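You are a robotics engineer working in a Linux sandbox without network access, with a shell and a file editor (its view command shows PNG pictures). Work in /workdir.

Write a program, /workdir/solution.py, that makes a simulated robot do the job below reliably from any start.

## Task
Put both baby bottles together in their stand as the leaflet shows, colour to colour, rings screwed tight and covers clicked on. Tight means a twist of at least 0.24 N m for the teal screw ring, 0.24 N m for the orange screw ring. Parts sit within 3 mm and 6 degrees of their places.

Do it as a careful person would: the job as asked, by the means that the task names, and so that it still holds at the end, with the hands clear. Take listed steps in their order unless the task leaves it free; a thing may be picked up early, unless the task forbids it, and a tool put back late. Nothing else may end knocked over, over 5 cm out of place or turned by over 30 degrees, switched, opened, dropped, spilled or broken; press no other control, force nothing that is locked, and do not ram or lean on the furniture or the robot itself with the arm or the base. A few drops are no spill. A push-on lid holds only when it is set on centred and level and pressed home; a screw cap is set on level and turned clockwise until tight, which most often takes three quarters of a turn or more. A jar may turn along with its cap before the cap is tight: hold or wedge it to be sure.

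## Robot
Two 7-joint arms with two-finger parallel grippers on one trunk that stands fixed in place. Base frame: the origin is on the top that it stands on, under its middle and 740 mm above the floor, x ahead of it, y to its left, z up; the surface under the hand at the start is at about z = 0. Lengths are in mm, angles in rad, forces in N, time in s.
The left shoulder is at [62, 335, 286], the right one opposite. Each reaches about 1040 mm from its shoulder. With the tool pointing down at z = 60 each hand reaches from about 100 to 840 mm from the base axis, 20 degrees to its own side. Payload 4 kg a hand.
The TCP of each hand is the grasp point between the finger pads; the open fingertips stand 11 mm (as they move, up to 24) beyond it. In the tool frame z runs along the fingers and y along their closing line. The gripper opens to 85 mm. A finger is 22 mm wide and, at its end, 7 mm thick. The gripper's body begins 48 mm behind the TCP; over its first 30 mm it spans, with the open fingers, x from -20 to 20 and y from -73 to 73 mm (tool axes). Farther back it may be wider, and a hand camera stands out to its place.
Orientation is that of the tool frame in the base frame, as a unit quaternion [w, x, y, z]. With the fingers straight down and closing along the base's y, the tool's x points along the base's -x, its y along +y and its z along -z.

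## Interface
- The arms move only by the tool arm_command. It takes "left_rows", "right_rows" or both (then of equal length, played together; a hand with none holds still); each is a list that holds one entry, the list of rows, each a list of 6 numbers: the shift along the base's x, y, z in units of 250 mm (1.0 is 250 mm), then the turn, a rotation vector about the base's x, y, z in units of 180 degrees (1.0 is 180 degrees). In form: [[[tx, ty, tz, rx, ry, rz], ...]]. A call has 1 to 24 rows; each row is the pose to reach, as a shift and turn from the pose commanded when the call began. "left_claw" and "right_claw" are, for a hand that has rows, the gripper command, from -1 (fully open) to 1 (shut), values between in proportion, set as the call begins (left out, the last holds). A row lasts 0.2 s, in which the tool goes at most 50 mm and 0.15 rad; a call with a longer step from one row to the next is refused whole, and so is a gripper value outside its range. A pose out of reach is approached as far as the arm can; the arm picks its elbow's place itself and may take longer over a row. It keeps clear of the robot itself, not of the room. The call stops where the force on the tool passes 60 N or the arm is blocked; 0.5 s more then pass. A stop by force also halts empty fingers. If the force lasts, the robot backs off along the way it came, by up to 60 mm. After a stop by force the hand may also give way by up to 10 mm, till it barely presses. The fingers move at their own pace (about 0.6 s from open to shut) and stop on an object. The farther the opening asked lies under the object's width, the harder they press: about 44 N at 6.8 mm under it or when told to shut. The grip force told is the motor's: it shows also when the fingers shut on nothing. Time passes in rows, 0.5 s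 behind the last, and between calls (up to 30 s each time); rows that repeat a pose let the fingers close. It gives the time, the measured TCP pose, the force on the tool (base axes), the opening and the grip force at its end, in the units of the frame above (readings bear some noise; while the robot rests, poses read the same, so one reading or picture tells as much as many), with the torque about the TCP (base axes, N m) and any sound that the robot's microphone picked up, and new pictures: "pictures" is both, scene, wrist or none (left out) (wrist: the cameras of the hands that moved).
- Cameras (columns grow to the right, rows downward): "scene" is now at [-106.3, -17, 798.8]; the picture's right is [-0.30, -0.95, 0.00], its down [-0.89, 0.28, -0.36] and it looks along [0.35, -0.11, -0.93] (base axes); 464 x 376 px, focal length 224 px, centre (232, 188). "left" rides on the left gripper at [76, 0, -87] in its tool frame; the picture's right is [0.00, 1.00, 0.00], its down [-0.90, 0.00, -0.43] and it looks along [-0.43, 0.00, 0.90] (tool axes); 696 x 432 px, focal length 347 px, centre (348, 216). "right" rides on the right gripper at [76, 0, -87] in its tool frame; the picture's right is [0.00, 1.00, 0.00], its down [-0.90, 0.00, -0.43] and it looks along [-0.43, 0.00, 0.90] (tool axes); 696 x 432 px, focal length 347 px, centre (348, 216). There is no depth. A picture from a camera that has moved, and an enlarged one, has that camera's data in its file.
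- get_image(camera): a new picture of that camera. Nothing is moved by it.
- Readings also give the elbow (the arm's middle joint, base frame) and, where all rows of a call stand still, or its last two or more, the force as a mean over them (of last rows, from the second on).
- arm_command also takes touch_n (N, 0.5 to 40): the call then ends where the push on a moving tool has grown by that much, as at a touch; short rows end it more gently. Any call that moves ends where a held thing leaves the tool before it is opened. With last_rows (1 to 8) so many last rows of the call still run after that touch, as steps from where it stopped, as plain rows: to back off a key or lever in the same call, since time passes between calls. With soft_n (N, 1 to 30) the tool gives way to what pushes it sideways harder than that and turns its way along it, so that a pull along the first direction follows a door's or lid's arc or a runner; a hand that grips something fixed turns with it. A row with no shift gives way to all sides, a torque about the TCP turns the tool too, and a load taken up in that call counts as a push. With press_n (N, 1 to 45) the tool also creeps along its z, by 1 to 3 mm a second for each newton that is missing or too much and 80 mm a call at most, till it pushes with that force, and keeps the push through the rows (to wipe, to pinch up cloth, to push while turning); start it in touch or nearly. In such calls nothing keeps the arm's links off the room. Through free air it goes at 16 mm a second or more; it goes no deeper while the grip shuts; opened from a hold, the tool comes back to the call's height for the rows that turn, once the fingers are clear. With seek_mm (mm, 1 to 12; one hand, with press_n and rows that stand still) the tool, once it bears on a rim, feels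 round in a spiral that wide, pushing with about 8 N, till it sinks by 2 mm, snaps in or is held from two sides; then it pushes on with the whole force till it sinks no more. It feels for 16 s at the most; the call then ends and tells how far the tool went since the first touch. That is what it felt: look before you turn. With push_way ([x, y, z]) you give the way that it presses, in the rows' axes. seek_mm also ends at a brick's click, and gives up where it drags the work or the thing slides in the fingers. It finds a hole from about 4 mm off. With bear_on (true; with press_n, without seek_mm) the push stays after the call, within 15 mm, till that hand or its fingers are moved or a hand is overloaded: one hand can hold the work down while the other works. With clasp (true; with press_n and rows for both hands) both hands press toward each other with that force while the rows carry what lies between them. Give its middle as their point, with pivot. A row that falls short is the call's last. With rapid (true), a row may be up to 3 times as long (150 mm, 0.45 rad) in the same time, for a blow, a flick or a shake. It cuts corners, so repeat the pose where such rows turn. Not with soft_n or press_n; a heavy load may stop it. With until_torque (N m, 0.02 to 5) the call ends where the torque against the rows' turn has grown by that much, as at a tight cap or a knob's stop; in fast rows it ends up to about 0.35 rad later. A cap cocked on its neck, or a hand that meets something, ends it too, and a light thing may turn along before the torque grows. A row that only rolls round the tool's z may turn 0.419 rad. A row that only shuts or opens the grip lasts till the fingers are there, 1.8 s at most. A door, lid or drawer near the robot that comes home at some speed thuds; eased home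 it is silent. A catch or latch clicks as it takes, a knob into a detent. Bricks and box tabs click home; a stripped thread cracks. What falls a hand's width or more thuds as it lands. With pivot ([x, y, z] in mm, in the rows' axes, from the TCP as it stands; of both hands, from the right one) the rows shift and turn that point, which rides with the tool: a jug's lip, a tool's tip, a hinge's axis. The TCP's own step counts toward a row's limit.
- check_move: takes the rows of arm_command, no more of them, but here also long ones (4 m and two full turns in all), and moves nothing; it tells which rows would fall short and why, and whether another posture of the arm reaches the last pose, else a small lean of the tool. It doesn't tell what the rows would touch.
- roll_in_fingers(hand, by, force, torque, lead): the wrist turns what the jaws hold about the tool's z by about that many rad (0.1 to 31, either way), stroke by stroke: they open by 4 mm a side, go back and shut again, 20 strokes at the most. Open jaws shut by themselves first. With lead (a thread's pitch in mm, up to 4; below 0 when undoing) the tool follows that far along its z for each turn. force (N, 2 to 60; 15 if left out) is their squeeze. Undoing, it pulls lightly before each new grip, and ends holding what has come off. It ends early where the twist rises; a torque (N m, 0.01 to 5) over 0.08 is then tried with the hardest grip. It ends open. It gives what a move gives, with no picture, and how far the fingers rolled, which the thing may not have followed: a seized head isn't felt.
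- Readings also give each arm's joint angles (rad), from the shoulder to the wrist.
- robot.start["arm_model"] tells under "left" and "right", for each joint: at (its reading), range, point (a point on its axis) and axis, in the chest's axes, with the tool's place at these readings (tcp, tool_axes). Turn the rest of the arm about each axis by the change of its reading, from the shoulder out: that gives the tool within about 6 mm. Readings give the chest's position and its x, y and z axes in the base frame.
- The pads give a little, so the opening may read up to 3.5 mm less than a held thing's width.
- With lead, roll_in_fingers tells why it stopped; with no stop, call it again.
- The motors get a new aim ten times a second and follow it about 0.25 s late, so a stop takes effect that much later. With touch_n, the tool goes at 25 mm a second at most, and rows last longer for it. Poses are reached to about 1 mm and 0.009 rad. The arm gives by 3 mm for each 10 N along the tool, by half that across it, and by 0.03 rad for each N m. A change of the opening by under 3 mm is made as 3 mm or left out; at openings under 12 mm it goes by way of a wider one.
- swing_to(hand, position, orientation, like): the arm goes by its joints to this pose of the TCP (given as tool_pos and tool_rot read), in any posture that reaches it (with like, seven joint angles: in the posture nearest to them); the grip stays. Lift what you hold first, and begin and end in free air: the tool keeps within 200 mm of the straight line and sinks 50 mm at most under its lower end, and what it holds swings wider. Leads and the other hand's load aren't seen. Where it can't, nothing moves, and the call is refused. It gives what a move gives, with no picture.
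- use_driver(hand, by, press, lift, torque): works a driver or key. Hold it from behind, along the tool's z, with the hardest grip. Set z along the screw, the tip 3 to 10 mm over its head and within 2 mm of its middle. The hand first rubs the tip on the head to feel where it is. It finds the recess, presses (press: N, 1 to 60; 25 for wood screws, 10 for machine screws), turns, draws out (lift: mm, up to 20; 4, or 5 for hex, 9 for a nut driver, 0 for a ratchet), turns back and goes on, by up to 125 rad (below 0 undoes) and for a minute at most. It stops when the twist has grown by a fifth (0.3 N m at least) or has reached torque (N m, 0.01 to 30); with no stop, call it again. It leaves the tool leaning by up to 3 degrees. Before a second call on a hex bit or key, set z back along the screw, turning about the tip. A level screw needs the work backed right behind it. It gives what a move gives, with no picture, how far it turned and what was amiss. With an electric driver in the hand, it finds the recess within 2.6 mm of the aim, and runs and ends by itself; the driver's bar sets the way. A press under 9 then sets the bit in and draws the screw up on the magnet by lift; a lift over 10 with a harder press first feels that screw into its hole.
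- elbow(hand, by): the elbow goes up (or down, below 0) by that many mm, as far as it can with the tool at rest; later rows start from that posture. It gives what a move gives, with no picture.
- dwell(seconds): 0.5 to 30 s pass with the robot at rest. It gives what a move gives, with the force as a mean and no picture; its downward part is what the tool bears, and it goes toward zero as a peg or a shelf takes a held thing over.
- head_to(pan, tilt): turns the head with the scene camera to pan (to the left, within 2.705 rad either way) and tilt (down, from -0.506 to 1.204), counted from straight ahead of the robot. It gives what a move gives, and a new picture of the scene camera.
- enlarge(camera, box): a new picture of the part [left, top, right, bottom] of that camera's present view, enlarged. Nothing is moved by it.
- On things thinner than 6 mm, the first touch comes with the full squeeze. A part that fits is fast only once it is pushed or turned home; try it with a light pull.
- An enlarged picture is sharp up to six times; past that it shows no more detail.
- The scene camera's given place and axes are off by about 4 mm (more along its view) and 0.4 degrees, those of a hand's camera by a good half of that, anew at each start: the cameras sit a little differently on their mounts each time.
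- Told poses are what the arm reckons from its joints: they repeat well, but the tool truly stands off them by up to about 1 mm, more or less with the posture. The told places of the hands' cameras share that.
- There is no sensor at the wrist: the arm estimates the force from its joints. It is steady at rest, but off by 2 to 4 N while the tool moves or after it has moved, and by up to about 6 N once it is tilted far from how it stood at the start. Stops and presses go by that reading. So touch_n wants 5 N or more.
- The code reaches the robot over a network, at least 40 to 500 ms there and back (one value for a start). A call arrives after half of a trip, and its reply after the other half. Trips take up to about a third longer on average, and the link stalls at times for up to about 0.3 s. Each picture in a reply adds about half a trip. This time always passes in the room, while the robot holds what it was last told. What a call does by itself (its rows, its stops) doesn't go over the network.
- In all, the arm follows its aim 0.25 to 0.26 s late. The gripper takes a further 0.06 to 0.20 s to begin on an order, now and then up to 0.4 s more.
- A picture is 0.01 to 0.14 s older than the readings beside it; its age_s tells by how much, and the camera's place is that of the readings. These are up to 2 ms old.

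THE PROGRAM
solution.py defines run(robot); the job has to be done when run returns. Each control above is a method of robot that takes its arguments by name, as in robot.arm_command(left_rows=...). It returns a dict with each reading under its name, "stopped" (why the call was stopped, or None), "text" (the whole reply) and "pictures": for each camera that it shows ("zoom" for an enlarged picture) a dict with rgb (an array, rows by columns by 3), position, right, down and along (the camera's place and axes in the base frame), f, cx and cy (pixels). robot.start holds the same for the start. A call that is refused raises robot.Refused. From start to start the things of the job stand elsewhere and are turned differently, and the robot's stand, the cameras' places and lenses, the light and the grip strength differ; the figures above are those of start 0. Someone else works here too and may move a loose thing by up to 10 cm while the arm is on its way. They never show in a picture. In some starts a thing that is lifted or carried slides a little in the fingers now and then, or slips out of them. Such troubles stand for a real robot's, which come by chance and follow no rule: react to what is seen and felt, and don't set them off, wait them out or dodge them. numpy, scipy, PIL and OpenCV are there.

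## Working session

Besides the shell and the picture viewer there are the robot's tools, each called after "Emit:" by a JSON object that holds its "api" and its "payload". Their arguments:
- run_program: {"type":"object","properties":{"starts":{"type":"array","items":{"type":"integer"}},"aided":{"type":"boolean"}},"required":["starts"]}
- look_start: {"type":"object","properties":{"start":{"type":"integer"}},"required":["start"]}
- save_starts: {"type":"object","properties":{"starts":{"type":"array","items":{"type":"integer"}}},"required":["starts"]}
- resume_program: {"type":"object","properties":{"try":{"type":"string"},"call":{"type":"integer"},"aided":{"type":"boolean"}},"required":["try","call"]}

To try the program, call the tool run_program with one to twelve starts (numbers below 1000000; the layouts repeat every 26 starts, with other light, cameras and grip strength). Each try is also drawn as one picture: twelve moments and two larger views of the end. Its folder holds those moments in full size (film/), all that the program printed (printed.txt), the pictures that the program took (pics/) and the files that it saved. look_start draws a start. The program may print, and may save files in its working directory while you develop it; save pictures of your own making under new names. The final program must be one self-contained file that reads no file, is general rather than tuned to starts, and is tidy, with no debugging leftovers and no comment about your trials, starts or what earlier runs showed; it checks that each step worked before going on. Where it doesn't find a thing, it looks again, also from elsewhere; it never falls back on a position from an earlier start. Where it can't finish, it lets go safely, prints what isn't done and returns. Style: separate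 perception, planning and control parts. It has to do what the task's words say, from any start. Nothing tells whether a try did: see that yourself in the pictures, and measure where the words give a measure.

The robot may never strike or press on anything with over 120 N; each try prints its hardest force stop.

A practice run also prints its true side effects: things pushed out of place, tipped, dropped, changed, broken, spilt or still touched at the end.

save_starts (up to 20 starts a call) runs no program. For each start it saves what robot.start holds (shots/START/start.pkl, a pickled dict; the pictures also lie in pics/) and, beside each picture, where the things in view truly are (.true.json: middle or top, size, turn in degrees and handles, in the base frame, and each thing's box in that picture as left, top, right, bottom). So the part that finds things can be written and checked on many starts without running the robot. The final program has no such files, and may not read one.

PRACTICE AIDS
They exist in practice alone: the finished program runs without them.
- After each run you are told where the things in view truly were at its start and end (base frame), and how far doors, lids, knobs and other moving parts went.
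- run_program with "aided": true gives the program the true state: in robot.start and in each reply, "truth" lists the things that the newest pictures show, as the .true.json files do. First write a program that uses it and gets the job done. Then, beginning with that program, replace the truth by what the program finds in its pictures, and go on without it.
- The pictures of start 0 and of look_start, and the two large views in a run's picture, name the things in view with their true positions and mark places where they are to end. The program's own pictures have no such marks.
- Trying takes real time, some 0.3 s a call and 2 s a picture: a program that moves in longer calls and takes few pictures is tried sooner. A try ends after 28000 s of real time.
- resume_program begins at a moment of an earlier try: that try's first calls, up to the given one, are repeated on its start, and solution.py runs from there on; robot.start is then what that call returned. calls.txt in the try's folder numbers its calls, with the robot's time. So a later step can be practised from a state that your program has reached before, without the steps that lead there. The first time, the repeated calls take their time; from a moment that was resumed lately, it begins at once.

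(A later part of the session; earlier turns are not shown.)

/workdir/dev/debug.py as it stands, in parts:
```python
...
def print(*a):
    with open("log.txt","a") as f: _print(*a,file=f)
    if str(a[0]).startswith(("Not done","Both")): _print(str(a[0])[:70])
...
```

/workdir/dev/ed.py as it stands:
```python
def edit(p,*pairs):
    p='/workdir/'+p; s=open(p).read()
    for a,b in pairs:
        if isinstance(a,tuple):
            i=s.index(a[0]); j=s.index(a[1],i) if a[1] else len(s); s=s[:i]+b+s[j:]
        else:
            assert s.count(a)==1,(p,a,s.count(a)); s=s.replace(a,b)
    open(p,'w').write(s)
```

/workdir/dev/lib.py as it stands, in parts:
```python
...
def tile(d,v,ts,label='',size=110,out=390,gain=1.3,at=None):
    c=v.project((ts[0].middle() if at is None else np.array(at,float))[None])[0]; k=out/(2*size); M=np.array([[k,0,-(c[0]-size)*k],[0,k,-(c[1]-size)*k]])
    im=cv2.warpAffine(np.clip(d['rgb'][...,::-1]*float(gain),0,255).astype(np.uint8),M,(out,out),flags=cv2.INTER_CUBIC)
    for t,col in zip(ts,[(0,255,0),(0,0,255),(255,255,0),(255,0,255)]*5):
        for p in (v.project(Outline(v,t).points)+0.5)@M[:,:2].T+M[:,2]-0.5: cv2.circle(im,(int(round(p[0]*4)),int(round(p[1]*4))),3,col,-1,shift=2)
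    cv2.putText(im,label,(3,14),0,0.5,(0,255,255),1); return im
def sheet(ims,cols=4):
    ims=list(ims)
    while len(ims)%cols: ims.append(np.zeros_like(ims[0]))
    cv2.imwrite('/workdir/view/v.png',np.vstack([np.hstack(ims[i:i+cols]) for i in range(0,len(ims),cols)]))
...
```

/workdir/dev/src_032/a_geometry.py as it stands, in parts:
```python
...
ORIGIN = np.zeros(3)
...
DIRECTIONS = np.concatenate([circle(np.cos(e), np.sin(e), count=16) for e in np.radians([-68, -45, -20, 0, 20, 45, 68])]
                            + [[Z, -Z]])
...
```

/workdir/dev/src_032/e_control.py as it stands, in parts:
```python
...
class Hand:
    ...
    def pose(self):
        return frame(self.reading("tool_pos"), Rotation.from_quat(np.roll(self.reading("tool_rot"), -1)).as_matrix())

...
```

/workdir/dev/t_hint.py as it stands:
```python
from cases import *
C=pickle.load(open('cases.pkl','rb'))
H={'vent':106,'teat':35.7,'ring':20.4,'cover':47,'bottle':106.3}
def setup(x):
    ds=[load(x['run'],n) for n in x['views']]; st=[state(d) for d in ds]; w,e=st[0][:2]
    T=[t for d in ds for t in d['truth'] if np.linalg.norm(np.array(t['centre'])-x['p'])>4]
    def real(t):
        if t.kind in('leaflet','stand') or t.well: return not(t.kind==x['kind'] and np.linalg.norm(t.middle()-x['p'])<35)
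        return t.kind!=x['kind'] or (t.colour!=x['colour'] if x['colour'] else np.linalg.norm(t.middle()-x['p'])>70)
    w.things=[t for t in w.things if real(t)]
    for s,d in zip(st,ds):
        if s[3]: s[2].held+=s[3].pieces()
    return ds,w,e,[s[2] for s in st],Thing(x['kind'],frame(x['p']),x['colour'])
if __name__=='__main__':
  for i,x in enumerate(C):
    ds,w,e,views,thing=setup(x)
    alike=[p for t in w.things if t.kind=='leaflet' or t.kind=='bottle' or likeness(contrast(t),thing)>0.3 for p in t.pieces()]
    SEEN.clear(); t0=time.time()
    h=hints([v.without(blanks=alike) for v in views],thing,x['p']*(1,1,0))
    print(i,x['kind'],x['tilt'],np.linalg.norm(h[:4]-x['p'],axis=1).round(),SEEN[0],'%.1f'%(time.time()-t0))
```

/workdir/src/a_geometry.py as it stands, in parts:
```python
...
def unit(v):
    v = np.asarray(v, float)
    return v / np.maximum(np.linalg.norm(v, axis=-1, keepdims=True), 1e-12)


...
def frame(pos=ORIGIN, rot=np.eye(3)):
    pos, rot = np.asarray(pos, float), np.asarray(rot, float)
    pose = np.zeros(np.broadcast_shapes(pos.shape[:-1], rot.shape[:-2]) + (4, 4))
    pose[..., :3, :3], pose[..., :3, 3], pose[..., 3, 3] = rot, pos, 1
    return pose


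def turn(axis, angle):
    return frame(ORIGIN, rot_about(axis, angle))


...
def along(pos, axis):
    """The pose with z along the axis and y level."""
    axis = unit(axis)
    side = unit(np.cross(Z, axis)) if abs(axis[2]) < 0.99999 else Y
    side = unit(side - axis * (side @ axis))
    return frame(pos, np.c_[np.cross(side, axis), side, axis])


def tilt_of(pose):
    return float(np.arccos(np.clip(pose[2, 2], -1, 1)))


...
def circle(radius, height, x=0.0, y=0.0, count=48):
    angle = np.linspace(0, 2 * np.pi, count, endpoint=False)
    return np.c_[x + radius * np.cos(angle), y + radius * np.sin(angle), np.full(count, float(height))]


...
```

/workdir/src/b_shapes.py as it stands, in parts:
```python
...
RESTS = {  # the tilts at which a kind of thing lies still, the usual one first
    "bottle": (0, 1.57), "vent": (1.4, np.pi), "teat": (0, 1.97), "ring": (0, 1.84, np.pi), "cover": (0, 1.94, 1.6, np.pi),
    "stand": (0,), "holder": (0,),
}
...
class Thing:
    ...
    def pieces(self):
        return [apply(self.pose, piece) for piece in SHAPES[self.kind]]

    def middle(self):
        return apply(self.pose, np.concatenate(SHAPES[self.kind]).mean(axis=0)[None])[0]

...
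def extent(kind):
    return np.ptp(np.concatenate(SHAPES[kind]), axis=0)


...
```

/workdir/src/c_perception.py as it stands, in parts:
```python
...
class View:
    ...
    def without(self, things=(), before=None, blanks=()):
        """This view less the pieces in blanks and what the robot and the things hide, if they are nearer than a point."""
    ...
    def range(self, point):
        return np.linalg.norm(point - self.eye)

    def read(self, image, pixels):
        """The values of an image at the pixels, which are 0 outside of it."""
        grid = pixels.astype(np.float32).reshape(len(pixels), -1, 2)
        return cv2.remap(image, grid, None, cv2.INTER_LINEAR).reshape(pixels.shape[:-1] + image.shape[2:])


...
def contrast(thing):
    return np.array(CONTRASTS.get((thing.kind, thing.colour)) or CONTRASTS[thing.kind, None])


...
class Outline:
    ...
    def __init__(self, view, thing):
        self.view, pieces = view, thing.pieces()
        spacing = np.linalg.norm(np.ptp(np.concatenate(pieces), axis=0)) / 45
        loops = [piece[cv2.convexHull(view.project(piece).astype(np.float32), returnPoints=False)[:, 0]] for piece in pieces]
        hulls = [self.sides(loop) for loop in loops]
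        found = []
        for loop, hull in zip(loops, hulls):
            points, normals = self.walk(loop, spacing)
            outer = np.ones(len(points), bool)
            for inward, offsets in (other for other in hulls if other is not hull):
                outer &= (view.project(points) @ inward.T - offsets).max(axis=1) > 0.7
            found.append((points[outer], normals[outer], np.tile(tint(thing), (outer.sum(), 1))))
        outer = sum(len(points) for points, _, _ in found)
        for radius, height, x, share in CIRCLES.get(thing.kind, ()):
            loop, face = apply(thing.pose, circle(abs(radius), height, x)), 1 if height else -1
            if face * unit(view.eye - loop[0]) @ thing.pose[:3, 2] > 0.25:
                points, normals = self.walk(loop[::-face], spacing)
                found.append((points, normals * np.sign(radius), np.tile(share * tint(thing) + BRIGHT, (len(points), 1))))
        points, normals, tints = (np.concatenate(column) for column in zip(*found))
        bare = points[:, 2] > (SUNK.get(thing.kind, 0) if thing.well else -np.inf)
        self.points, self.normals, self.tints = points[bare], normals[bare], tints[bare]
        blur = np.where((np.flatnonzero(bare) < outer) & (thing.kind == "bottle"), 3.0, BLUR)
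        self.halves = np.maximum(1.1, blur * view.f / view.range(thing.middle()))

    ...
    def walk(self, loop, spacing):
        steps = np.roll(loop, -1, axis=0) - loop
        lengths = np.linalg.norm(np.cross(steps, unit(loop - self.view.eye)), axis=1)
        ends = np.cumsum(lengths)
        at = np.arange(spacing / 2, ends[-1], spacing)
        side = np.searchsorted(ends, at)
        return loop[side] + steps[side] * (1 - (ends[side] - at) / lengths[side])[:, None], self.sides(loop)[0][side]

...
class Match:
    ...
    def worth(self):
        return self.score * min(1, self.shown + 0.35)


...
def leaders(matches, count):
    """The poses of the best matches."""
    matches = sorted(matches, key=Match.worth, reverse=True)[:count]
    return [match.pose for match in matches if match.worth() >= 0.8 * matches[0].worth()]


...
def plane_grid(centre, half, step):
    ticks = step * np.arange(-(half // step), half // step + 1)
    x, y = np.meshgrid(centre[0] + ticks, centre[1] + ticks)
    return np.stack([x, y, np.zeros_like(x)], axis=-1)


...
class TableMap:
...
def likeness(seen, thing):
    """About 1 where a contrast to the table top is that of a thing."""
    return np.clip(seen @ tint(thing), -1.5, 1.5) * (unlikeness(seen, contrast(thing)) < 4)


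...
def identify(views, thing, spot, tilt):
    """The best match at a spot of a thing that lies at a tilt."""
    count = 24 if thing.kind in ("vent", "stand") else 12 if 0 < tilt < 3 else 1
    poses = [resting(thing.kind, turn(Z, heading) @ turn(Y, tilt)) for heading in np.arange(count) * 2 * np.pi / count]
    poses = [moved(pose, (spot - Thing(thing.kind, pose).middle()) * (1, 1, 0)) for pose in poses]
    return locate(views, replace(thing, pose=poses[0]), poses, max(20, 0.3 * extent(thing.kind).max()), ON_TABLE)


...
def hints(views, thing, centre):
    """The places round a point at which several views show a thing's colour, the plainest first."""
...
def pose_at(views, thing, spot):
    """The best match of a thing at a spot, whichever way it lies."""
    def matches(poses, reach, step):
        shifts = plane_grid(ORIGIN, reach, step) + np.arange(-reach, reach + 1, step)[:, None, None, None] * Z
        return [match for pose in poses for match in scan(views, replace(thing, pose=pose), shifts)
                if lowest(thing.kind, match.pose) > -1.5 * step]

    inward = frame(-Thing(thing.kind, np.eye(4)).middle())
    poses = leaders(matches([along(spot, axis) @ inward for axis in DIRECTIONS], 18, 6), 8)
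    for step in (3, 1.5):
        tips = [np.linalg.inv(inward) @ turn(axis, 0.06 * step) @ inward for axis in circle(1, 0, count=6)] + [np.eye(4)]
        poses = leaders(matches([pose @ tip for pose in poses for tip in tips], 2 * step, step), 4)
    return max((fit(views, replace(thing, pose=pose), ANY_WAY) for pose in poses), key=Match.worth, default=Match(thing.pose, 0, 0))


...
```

```bash
cd /workdir/dev; cat > /tmp/e3.py <<'E'
from ed import edit
edit('src/c_perception.py',
("""    def matches(poses, reach, step):
        shifts = plane_grid(ORIGIN, reach, step) + np.arange(-reach, reach + 1, step)[:, None, None, None] * Z
""","""    def matches(poses, count, step):
        shifts = plane_grid(ORIGIN, (count + 0.5) * step, step) + np.arange(-count, count + 1)[:, None, None, None] * step * Z
"""),
("""    inward = frame(-Thing(thing.kind, np.eye(4)).middle())
    poses = leaders(matches([along(spot, axis) @ inward for axis in DIRECTIONS], 18, 6), 8)
    for step in (3, 1.5):
        tips = [np.linalg.inv(inward) @ turn(axis, 0.06 * step) @ inward for axis in circle(1, 0, count=6)] + [np.eye(4)]
        poses = leaders(matches([pose @ tip for pose in poses for tip in tips], 2 * step, step), 4)
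""","""    inward, step = frame(-Thing(thing.kind, np.eye(4)).middle()), max(5, extent(thing.kind).max() / 12)
    poses = leaders(matches([along(spot, axis) @ inward for axis in DIRECTIONS], 4, step), 8)
    for share in (0.5, 0.25):
        tips = [np.linalg.inv(inward) @ turn(axis, 0.36 * share) @ inward for axis in circle(1, 0, count=6)] + [np.eye(4)]
        poses = leaders(matches([pose @ tip for pose in poses for tip in tips], 2, share * step), 4)
"""))
E
PYTHONPATH=. python3 /tmp/e3.py
cat > t_pose.py <<'E'
from t_hint import *
sel=[int(a) for a in sys.argv[2:]] or list(range(len(C)))[int(sys.argv[1])::2]
def err(x,m):
    c=m.pose[:3,3]+m.pose[:3,2]*H[x['kind']]/2
    return '%.2f/%.2f e%.0f t%.0f'%(m.score,m.shown,np.linalg.norm(c-x['p']),np.degrees(tilt_of(m.pose)))
ims=[]
for i in sel:
    x=C[i]; ds,w,e,views,thing=setup(x)
    alike=[p for t in w.things if t.kind=='leaflet' or t.kind=='bottle' or likeness(contrast(t),thing)>0.3 for p in t.pieces()]
    t0=time.time(); h=hints([v.without(blanks=alike) for v in views],thing,x['p']*(1,1,0))
    clear=[v.without(w.things,h[0]) for v in views]
    R=[identify(clear,thing,h[0],t) for t in RESTS[thing.kind]]; P=pose_at(clear,thing,h[0]); R.sort(key=lambda m:-m.worth())
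    print(i,x['kind'],x['tilt'],'z%.0f'%x['p'][2],'| free',err(x,P),'| rest',err(x,R[0]),'| 2nd %.2f'%R[1].worth(),'%.0fs'%(time.time()-t0),flush=True)
    if len(sys.argv)>2: ims+=[tile(d,v,[replace(thing,pose=P.pose),replace(thing,pose=R[0].pose)],str(i),size=v.f*max(45,H[x['kind']]*0.75)/v.range(x['p']),out=300,at=x['p']) for d,v in zip((ds*2)[:3],(views*2)[:3])]
if ims: sheet(ims,6)
E
export OMP_NUM_THREADS=1; python3 t_pose.py 0 > /tmp/a.txt 2>/dev/null & python3 t_pose.py 1 > /tmp/b.txt 2>/dev/null; wait; sort -n /tmp/a.txt /tmp/b.txt
```

```text
0 teat 113 z11 | free 0.84/1.00 e4 t115 | rest 0.79/1.00 e1 t113 | 2nd 0.44 6s
1 teat 113 z11 | free 0.92/1.00 e1 t111 | rest 0.91/1.00 e1 t113 | 2nd 0.29 6s
2 teat 0 z18 | free 0.98/1.00 e4 t1 | rest 0.96/1.00 e1 t0 | 2nd 0.56 6s
3 teat 0 z18 | free 0.67/0.68 e2 t1 | rest 0.70/0.68 e0 t0 | 2nd 0.44 8s
4 teat 0 z18 | free 0.77/0.42 e10 t152 | rest 0.64/0.48 e13 t113 | 2nd 0.45 9s
5 teat 0 z18 | free 0.25/0.30 e38 t157 | rest 1.00/0.06 e1 t0 | 2nd 0.37 8s
6 ring 180 z10 | free 0.89/1.00 e1 t178 | rest 0.90/1.00 e1 t180 | 2nd 0.60 13s
7 ring 159 z18 | free 0.91/1.00 e1 t158 | rest 0.56/1.00 e7 t105 | 2nd 0.55 12s
8 ring 180 z10 | free 0.92/1.00 e2 t179 | rest 0.88/1.00 e1 t180 | 2nd 0.55 14s
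9 ring 157 z19 | free 0.94/1.00 e2 t158 | rest 0.47/1.00 e7 t105 | 2nd 0.42 14s
10 vent 80 z12 | free 0.98/1.00 e2 t80 | rest 0.97/1.00 e2 t80 | 2nd 0.40 9s
11 teat 113 z11 | free 0.85/0.86 e1 t113 | rest 0.81/0.85 e2 t113 | 2nd 0.48 7s
12 teat 113 z11 | free 0.89/1.00 e2 t115 | rest 0.87/1.00 e2 t113 | 2nd 0.29 7s
13 ring 180 z10 | free 0.90/1.00 e3 t180 | rest 0.90/1.00 e3 t180 | 2nd 0.65 11s
14 ring 180 z10 | free 0.95/1.00 e1 t179 | rest 0.89/1.00 e2 t180 | 2nd 0.56 13s
15 ring 180 z10 | free 0.96/1.00 e2 t179 | rest 0.90/1.00 e1 t180 | 2nd 0.58 13s
16 ring 180 z10 | free 0.95/1.00 e1 t179 | rest 0.88/1.00 e1 t180 | 2nd 0.55 13s
17 ring 180 z10 | free 0.97/1.00 e1 t179 | rest 0.93/1.00 e1 t180 | 2nd 0.57 13s
18 ring 180 z10 | free 0.95/1.00 e1 t178 | rest 0.91/1.00 e1 t180 | 2nd 0.51 11s
19 ring 104 z25 | free 0.59/1.00 e6 t13 | rest 0.69/1.00 e2 t105 | 2nd 0.28 11s
20 vent 80 z12 | free 0.47/1.00 e46 t174 | rest 0.97/1.00 e2 t80 | 2nd 0.37 8s
21 teat 0 z18 | free 0.96/1.00 e3 t1 | rest 0.96/1.00 e2 t0 | 2nd 0.46 6s
22 teat 0 z18 | free 0.96/1.00 e2 t2 | rest 0.96/1.00 e1 t0 | 2nd 0.56 7s
23 teat 0 z18 | free 0.95/0.82 e2 t4 | rest 0.94/0.82 e2 t0 | 2nd 0.45 6s
24 teat 0 z18 | free 0.97/0.62 e1 t0 | rest 0.96/0.62 e1 t0 | 2nd 0.51 5s
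25 ring 180 z10 | free 0.94/1.00 e2 t180 | rest 0.93/1.00 e1 t180 | 2nd 0.58 9s
26 ring 180 z10 | free 0.92/1.00 e2 t179 | rest 0.82/1.00 e2 t180 | 2nd 0.59 7s
27 bottle 119 z43 | free 0.70/0.80 e17 t141 | rest 0.61/0.78 e16 t90 | 2nd 0.29 5s
28 bottle 112 z38 | free 0.55/0.83 e10 t86 | rest 0.50/0.82 e12 t90 | 2nd 0.26 6s
29 teat 0 z18 | free 0.89/0.78 e1 t1 | rest 0.85/0.77 e0 t0 | 2nd 0.43 5s
30 teat 15 z22 | free 0.99/1.00 e2 t15 | rest 0.77/1.00 e6 t0 | 2nd 0.51 8s
31 bottle 90 z27 | free 0.76/0.81 e3 t91 | rest 0.74/0.82 e3 t90 | 2nd 0.41 9s
32 cover 0 z24 | free 0.83/0.84 e3 t0 | rest 0.75/0.83 e1 t0 | 2nd 0.56 7s
33 cover 112 z25 | free 0.88/1.00 e2 t114 | rest 0.79/1.00 e1 t111 | 2nd 0.66 7s
34 cover 114 z25 | free 0.94/1.00 e2 t113 | rest 0.93/1.00 e2 t111 | 2nd 0.70 7s
35 vent 80 z12 | free 0.84/0.96 e4 t80 | rest 0.80/0.95 e3 t80 | 2nd 0.30 7s
36 vent 80 z12 | free 0.92/1.00 e3 t81 | rest 0.92/1.00 e3 t80 | 2nd 0.35 8s
37 bottle 90 z27 | free 0.66/0.90 e8 t99 | rest 0.58/0.92 e3 t90 | 2nd 0.35 8s
38 bottle 90 z27 | free 0.72/0.99 e2 t88 | rest 0.53/0.96 e4 t90 | 2nd 0.46 9s
39 teat 113 z11 | free 0.88/1.00 e2 t114 | rest 0.88/1.00 e2 t113 | 2nd 0.36 7s
40 cover 111 z26 | free 0.95/0.96 e2 t110 | rest 0.93/0.96 e2 t111 | 2nd 0.75 8s
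41 cover 111 z26 | free 0.98/1.00 e1 t110 | rest 0.99/1.00 e2 t111 | 2nd 0.86 7s
42 bottle 90 z27 | free 0.77/1.00 e2 t86 | rest 0.73/1.00 e2 t90 | 2nd 0.40 9s
43 vent 80 z12 | free 0.98/0.79 e2 t80 | rest 0.96/0.79 e2 t80 | 2nd 0.31 12s
44 teat 0 z18 | free 0.99/1.00 e2 t1 | rest 0.98/1.00 e1 t0 | 2nd 0.54 9s
45 ring 26 z138 | free 0.98/0.89 e1 t24 | rest 0.22/0.83 e113 t105 | 2nd 0.19 14s
46 bottle 114 z39 | free 0.56/0.86 e2 t111 | rest 0.49/0.87 e13 t90 | 2nd 0.24 9s
47 bottle 90 z27 | free 0.67/0.97 e2 t82 | rest 0.56/1.00 e5 t90 | 2nd 0.33 9s
48 cover 0 z24 | free 0.93/0.76 e1 t1 | rest 0.91/0.76 e1 t0 | 2nd 0.58 8s
49 bottle 0 z53 | free 0.00/0.00 e53 t0 | rest 0.85/0.99 e1 t0 | 2nd 0.40 8s
50 vent 80 z12 | free 0.54/0.98 e34 t142 | rest 0.97/1.00 e1 t80 | 2nd 0.35 10s
51 vent 80 z12 | free 0.98/1.00 e2 t80 | rest 0.98/1.00 e1 t80 | 2nd 0.33 8s
52 teat 113 z11 | free 0.96/0.75 e2 t115 | rest 0.95/0.74 e1 t113 | 2nd 0.33 7s
53 ring 180 z10 | free 0.94/1.00 e1 t179 | rest 0.94/1.00 e1 t180 | 2nd 0.56 12s
54 ring 180 z128 | free 0.86/0.79 e1 t179 | rest 0.19/1.00 e103 t105 | 2nd 0.19 12s
55 vent 180 z53 | free 1.00/0.96 e2 t180 | rest 0.99/0.95 e2 t180 | 2nd 0.33 8s
56 vent 80 z12 | free 0.98/1.00 e1 t80 | rest 0.98/1.00 e2 t80 | 2nd 0.30 9s
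57 vent 80 z12 | free 0.98/1.00 e3 t80 | rest 0.98/1.00 e3 t80 | 2nd 0.40 9s
58 teat 0 z18 | free 0.99/1.00 e3 t1 | rest 0.99/1.00 e2 t0 | 2nd 0.40 8s
59 ring 180 z128 | free 0.71/0.97 e7 t27 | rest 0.23/1.00 e106 t105 | 2nd 0.19 12s
```

```bash
cd /workdir/dev; export OMP_NUM_THREADS=1; python3 t_pose.py 0 27 28 37 38 46 47 2>/dev/null
```

```text
27 bottle 119 z43 | free 0.70/0.80 e17 t141 | rest 0.61/0.78 e16 t90 | 2nd 0.29 8s
28 bottle 112 z38 | free 0.55/0.83 e10 t86 | rest 0.50/0.82 e12 t90 | 2nd 0.26 10s
37 bottle 90 z27 | free 0.66/0.90 e8 t99 | rest 0.58/0.92 e3 t90 | 2nd 0.35 9s
38 bottle 90 z27 | free 0.72/0.99 e2 t88 | rest 0.53/0.96 e4 t90 | 2nd 0.46 6s
46 bottle 114 z39 | free 0.56/0.86 e2 t111 | rest 0.49/0.87 e13 t90 | 2nd 0.24 7s
47 bottle 90 z27 | free 0.67/0.97 e2 t82 | rest 0.56/1.00 e5 t90 | 2nd 0.33 7s
```

View /workdir/view/v.png

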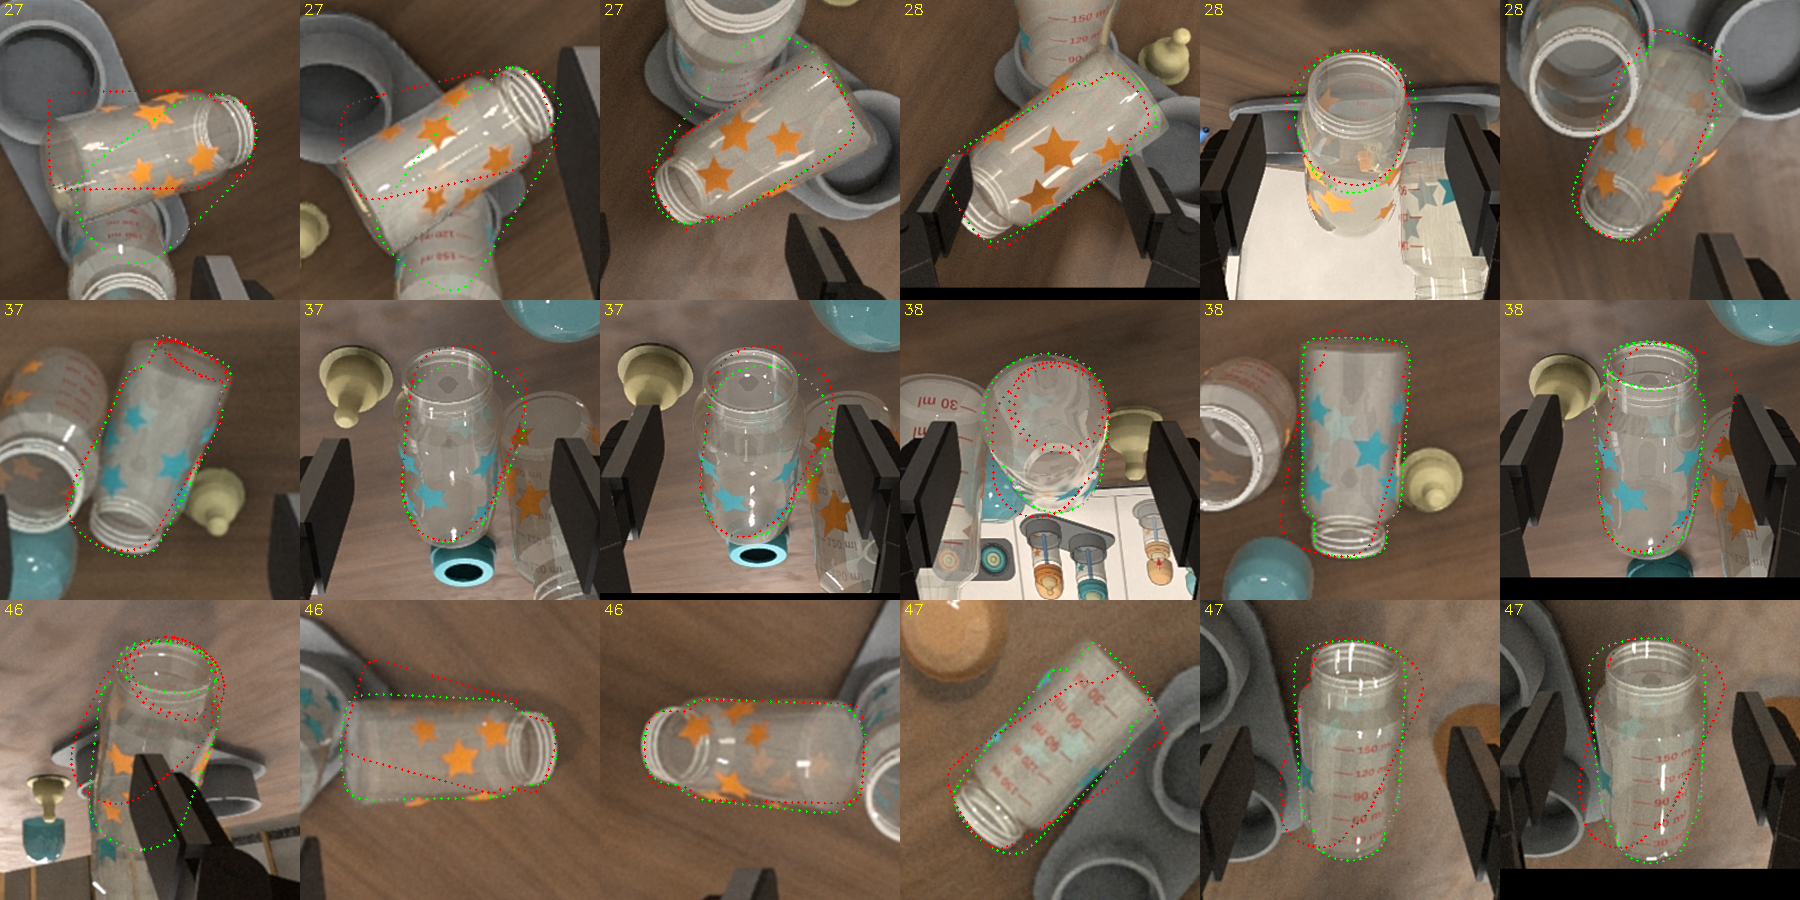

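```bash
cd /workdir/dev; cat > /tmp/e4.py <<'E'
from ed import edit
edit('src/c_perception.py',
("""            if face * unit(view.eye - loop[0]) @ thing.pose[:3, 2] > 0.25:
                points, normals = self.walk(loop[::-face], spacing)
""","""            facing = unit(view.eye - loop[0]) @ thing.pose[:3, 2]
            if (abs(facing) if thing.kind == "bottle" else face * facing) > 0.25:
                points, normals = self.walk(loop[::-1] if facing > 0 else loop, spacing)
"""),
("""4, step), 8)
    for share in (0.5, 0.25):
""","""4, step), 16)
    for share in (0.7, 0.5, 0.35, 0.25):
"""),
("2, share * step), 4)","2, share * step), int(16 * share))"),
("    count = 24 if thing.kind in (\"vent\", \"stand\") else 12 if 0 < tilt < 3 else 1\n","    count = 24 if thing.kind == \"stand\" or 0 < tilt < 3 else 1\n"),
)
E
PYTHONPATH=. python3 /tmp/e4.py;  export OMP_NUM_THREADS=1; python3 t_pose.py 0 27 28 37 38 46 47 31 42 2>/dev/null
```

```text
27 bottle 119 z43 | free 0.55/0.80 e15 t96 | rest 0.61/0.78 e16 t90 | 2nd 0.29 16s
28 bottle 112 z38 | free 0.50/0.88 e12 t93 | rest 0.39/0.88 e12 t90 | 2nd 0.26 22s
37 bottle 90 z27 | free 0.56/0.95 e5 t99 | rest 0.56/0.95 e2 t90 | 2nd 0.35 24s
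38 bottle 90 z27 | free 0.62/0.99 e1 t89 | rest 0.61/0.99 e1 t90 | 2nd 0.46 15s
46 bottle 114 z39 | free 0.53/0.90 e1 t112 | rest 0.45/0.89 e13 t90 | 2nd 0.24 17s
47 bottle 90 z27 | free 0.65/0.99 e2 t89 | rest 0.65/0.99 e2 t90 | 2nd 0.33 14s
31 bottle 90 z27 | free 0.70/0.73 e3 t91 | rest 0.69/0.74 e3 t90 | 2nd 0.41 22s
42 bottle 90 z27 | free 0.66/1.00 e2 t89 | rest 0.62/1.00 e2 t90 | 2nd 0.40 12s
```

View /workdir/view/v.png

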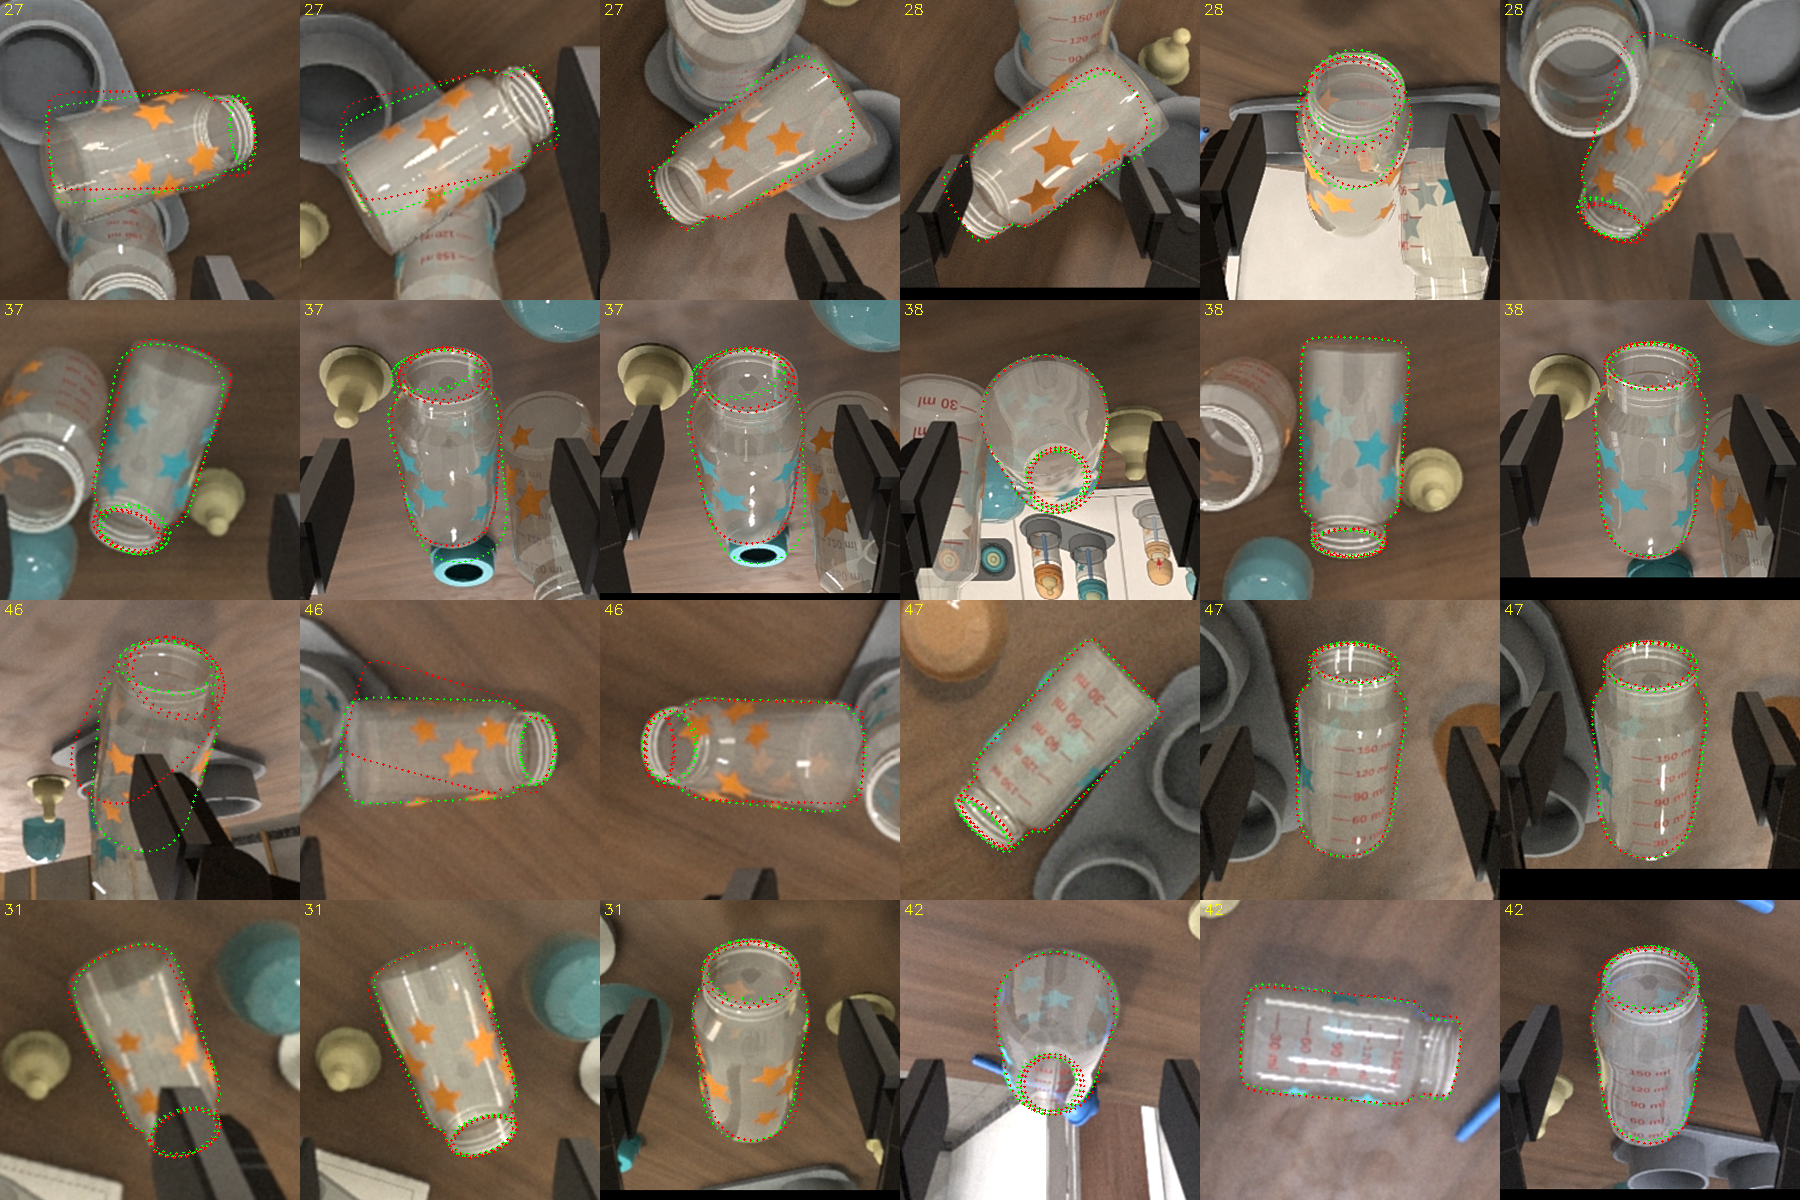

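```bash
cd /workdir/dev; cat > /tmp/e4.py <<'E'
from ed import edit
edit('src/c_perception.py',
("""            facing = unit(view.eye - loop[0]) @ thing.pose[:3, 2]
            if (abs(facing) if thing.kind == "bottle" else face * facing) > 0.25:
                points, normals = self.walk(loop[::-1] if facing > 0 else loop, spacing)
""","""            if face * unit(view.eye - loop[0]) @ thing.pose[:3, 2] > 0.25:
                points, normals = self.walk(loop[::-face], spacing)
"""))
E
PYTHONPATH=. python3 /tmp/e4.py; cat > t_pose2.py <<'E'
import sys
s=open('t_pose.py').read().replace("ims=[]\n","""ims=[]
import os,t_hint,lib
W=np.array(eval(os.environ['W'])); _t=lib.tint
lib.tint=lambda t: W/(W@contrast(t)) if t.kind=='bottle' and t.pose is not None and tilt_of(t.pose)>0.05 else _t(t)
""",1)
exec(s)
E
export OMP_NUM_THREADS=1; W="2.5,-1.5,1.5" python3 t_pose2.py 0 27 28 37 38 46 47 31 42 2>/dev/null >/tmp/a.txt &  W="1,0,0" python3 t_pose2.py 0 27 28 37 38 46 47 31 42 2>/dev/null; wait; cat /tmp/a.txt
```

```text
27 bottle 119 z43 | free 0.96/0.80 e3 t116 | rest 0.84/0.75 e18 t90 | 2nd 0.29 11s
28 bottle 112 z38 | free 0.75/0.84 e10 t86 | rest 0.73/0.84 e13 t90 | 2nd 0.26 14s
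37 bottle 90 z27 | free 0.75/0.86 e17 t106 | rest 0.66/0.90 e3 t90 | 2nd 0.35 12s
38 bottle 90 z27 | free 0.79/0.98 e1 t89 | rest 0.77/0.98 e1 t90 | 2nd 0.46 11s
46 bottle 114 z39 | free 0.79/0.87 e1 t112 | rest 0.62/0.86 e15 t90 | 2nd 0.24 11s
47 bottle 90 z27 | free 0.77/1.00 e8 t89 | rest 0.73/1.00 e3 t90 | 2nd 0.33 13s
31 bottle 90 z27 | free 0.86/0.82 e4 t90 | rest 0.84/0.82 e3 t90 | 2nd 0.41 9s
42 bottle 90 z27 | free 0.81/1.00 e1 t90 | rest 0.75/1.00 e2 t90 | 2nd 0.40 10s
27 bottle 119 z43 | free 0.88/0.80 e3 t118 | rest 0.78/0.77 e16 t90 | 2nd 0.29 10s
28 bottle 112 z38 | free 0.76/0.83 e9 t84 | rest 0.68/0.82 e12 t90 | 2nd 0.26 13s
37 bottle 90 z27 | free 0.72/0.90 e6 t91 | rest 0.66/0.90 e4 t90 | 2nd 0.35 12s
38 bottle 90 z27 | free 0.79/0.99 e1 t88 | rest 0.76/0.98 e1 t90 | 2nd 0.46 11s
46 bottle 114 z39 | free 0.70/0.86 e1 t112 | rest 0.59/0.85 e15 t90 | 2nd 0.24 11s
47 bottle 90 z27 | free 0.78/0.98 e2 t80 | rest 0.73/0.99 e2 t90 | 2nd 0.33 13s
31 bottle 90 z27 | free 0.85/0.81 e3 t90 | rest 0.82/0.82 e3 t90 | 2nd 0.41 10s
42 bottle 90 z27 | free 0.83/1.00 e1 t90 | rest 0.77/1.00 e2 t90 | 2nd 0.40 9s
```

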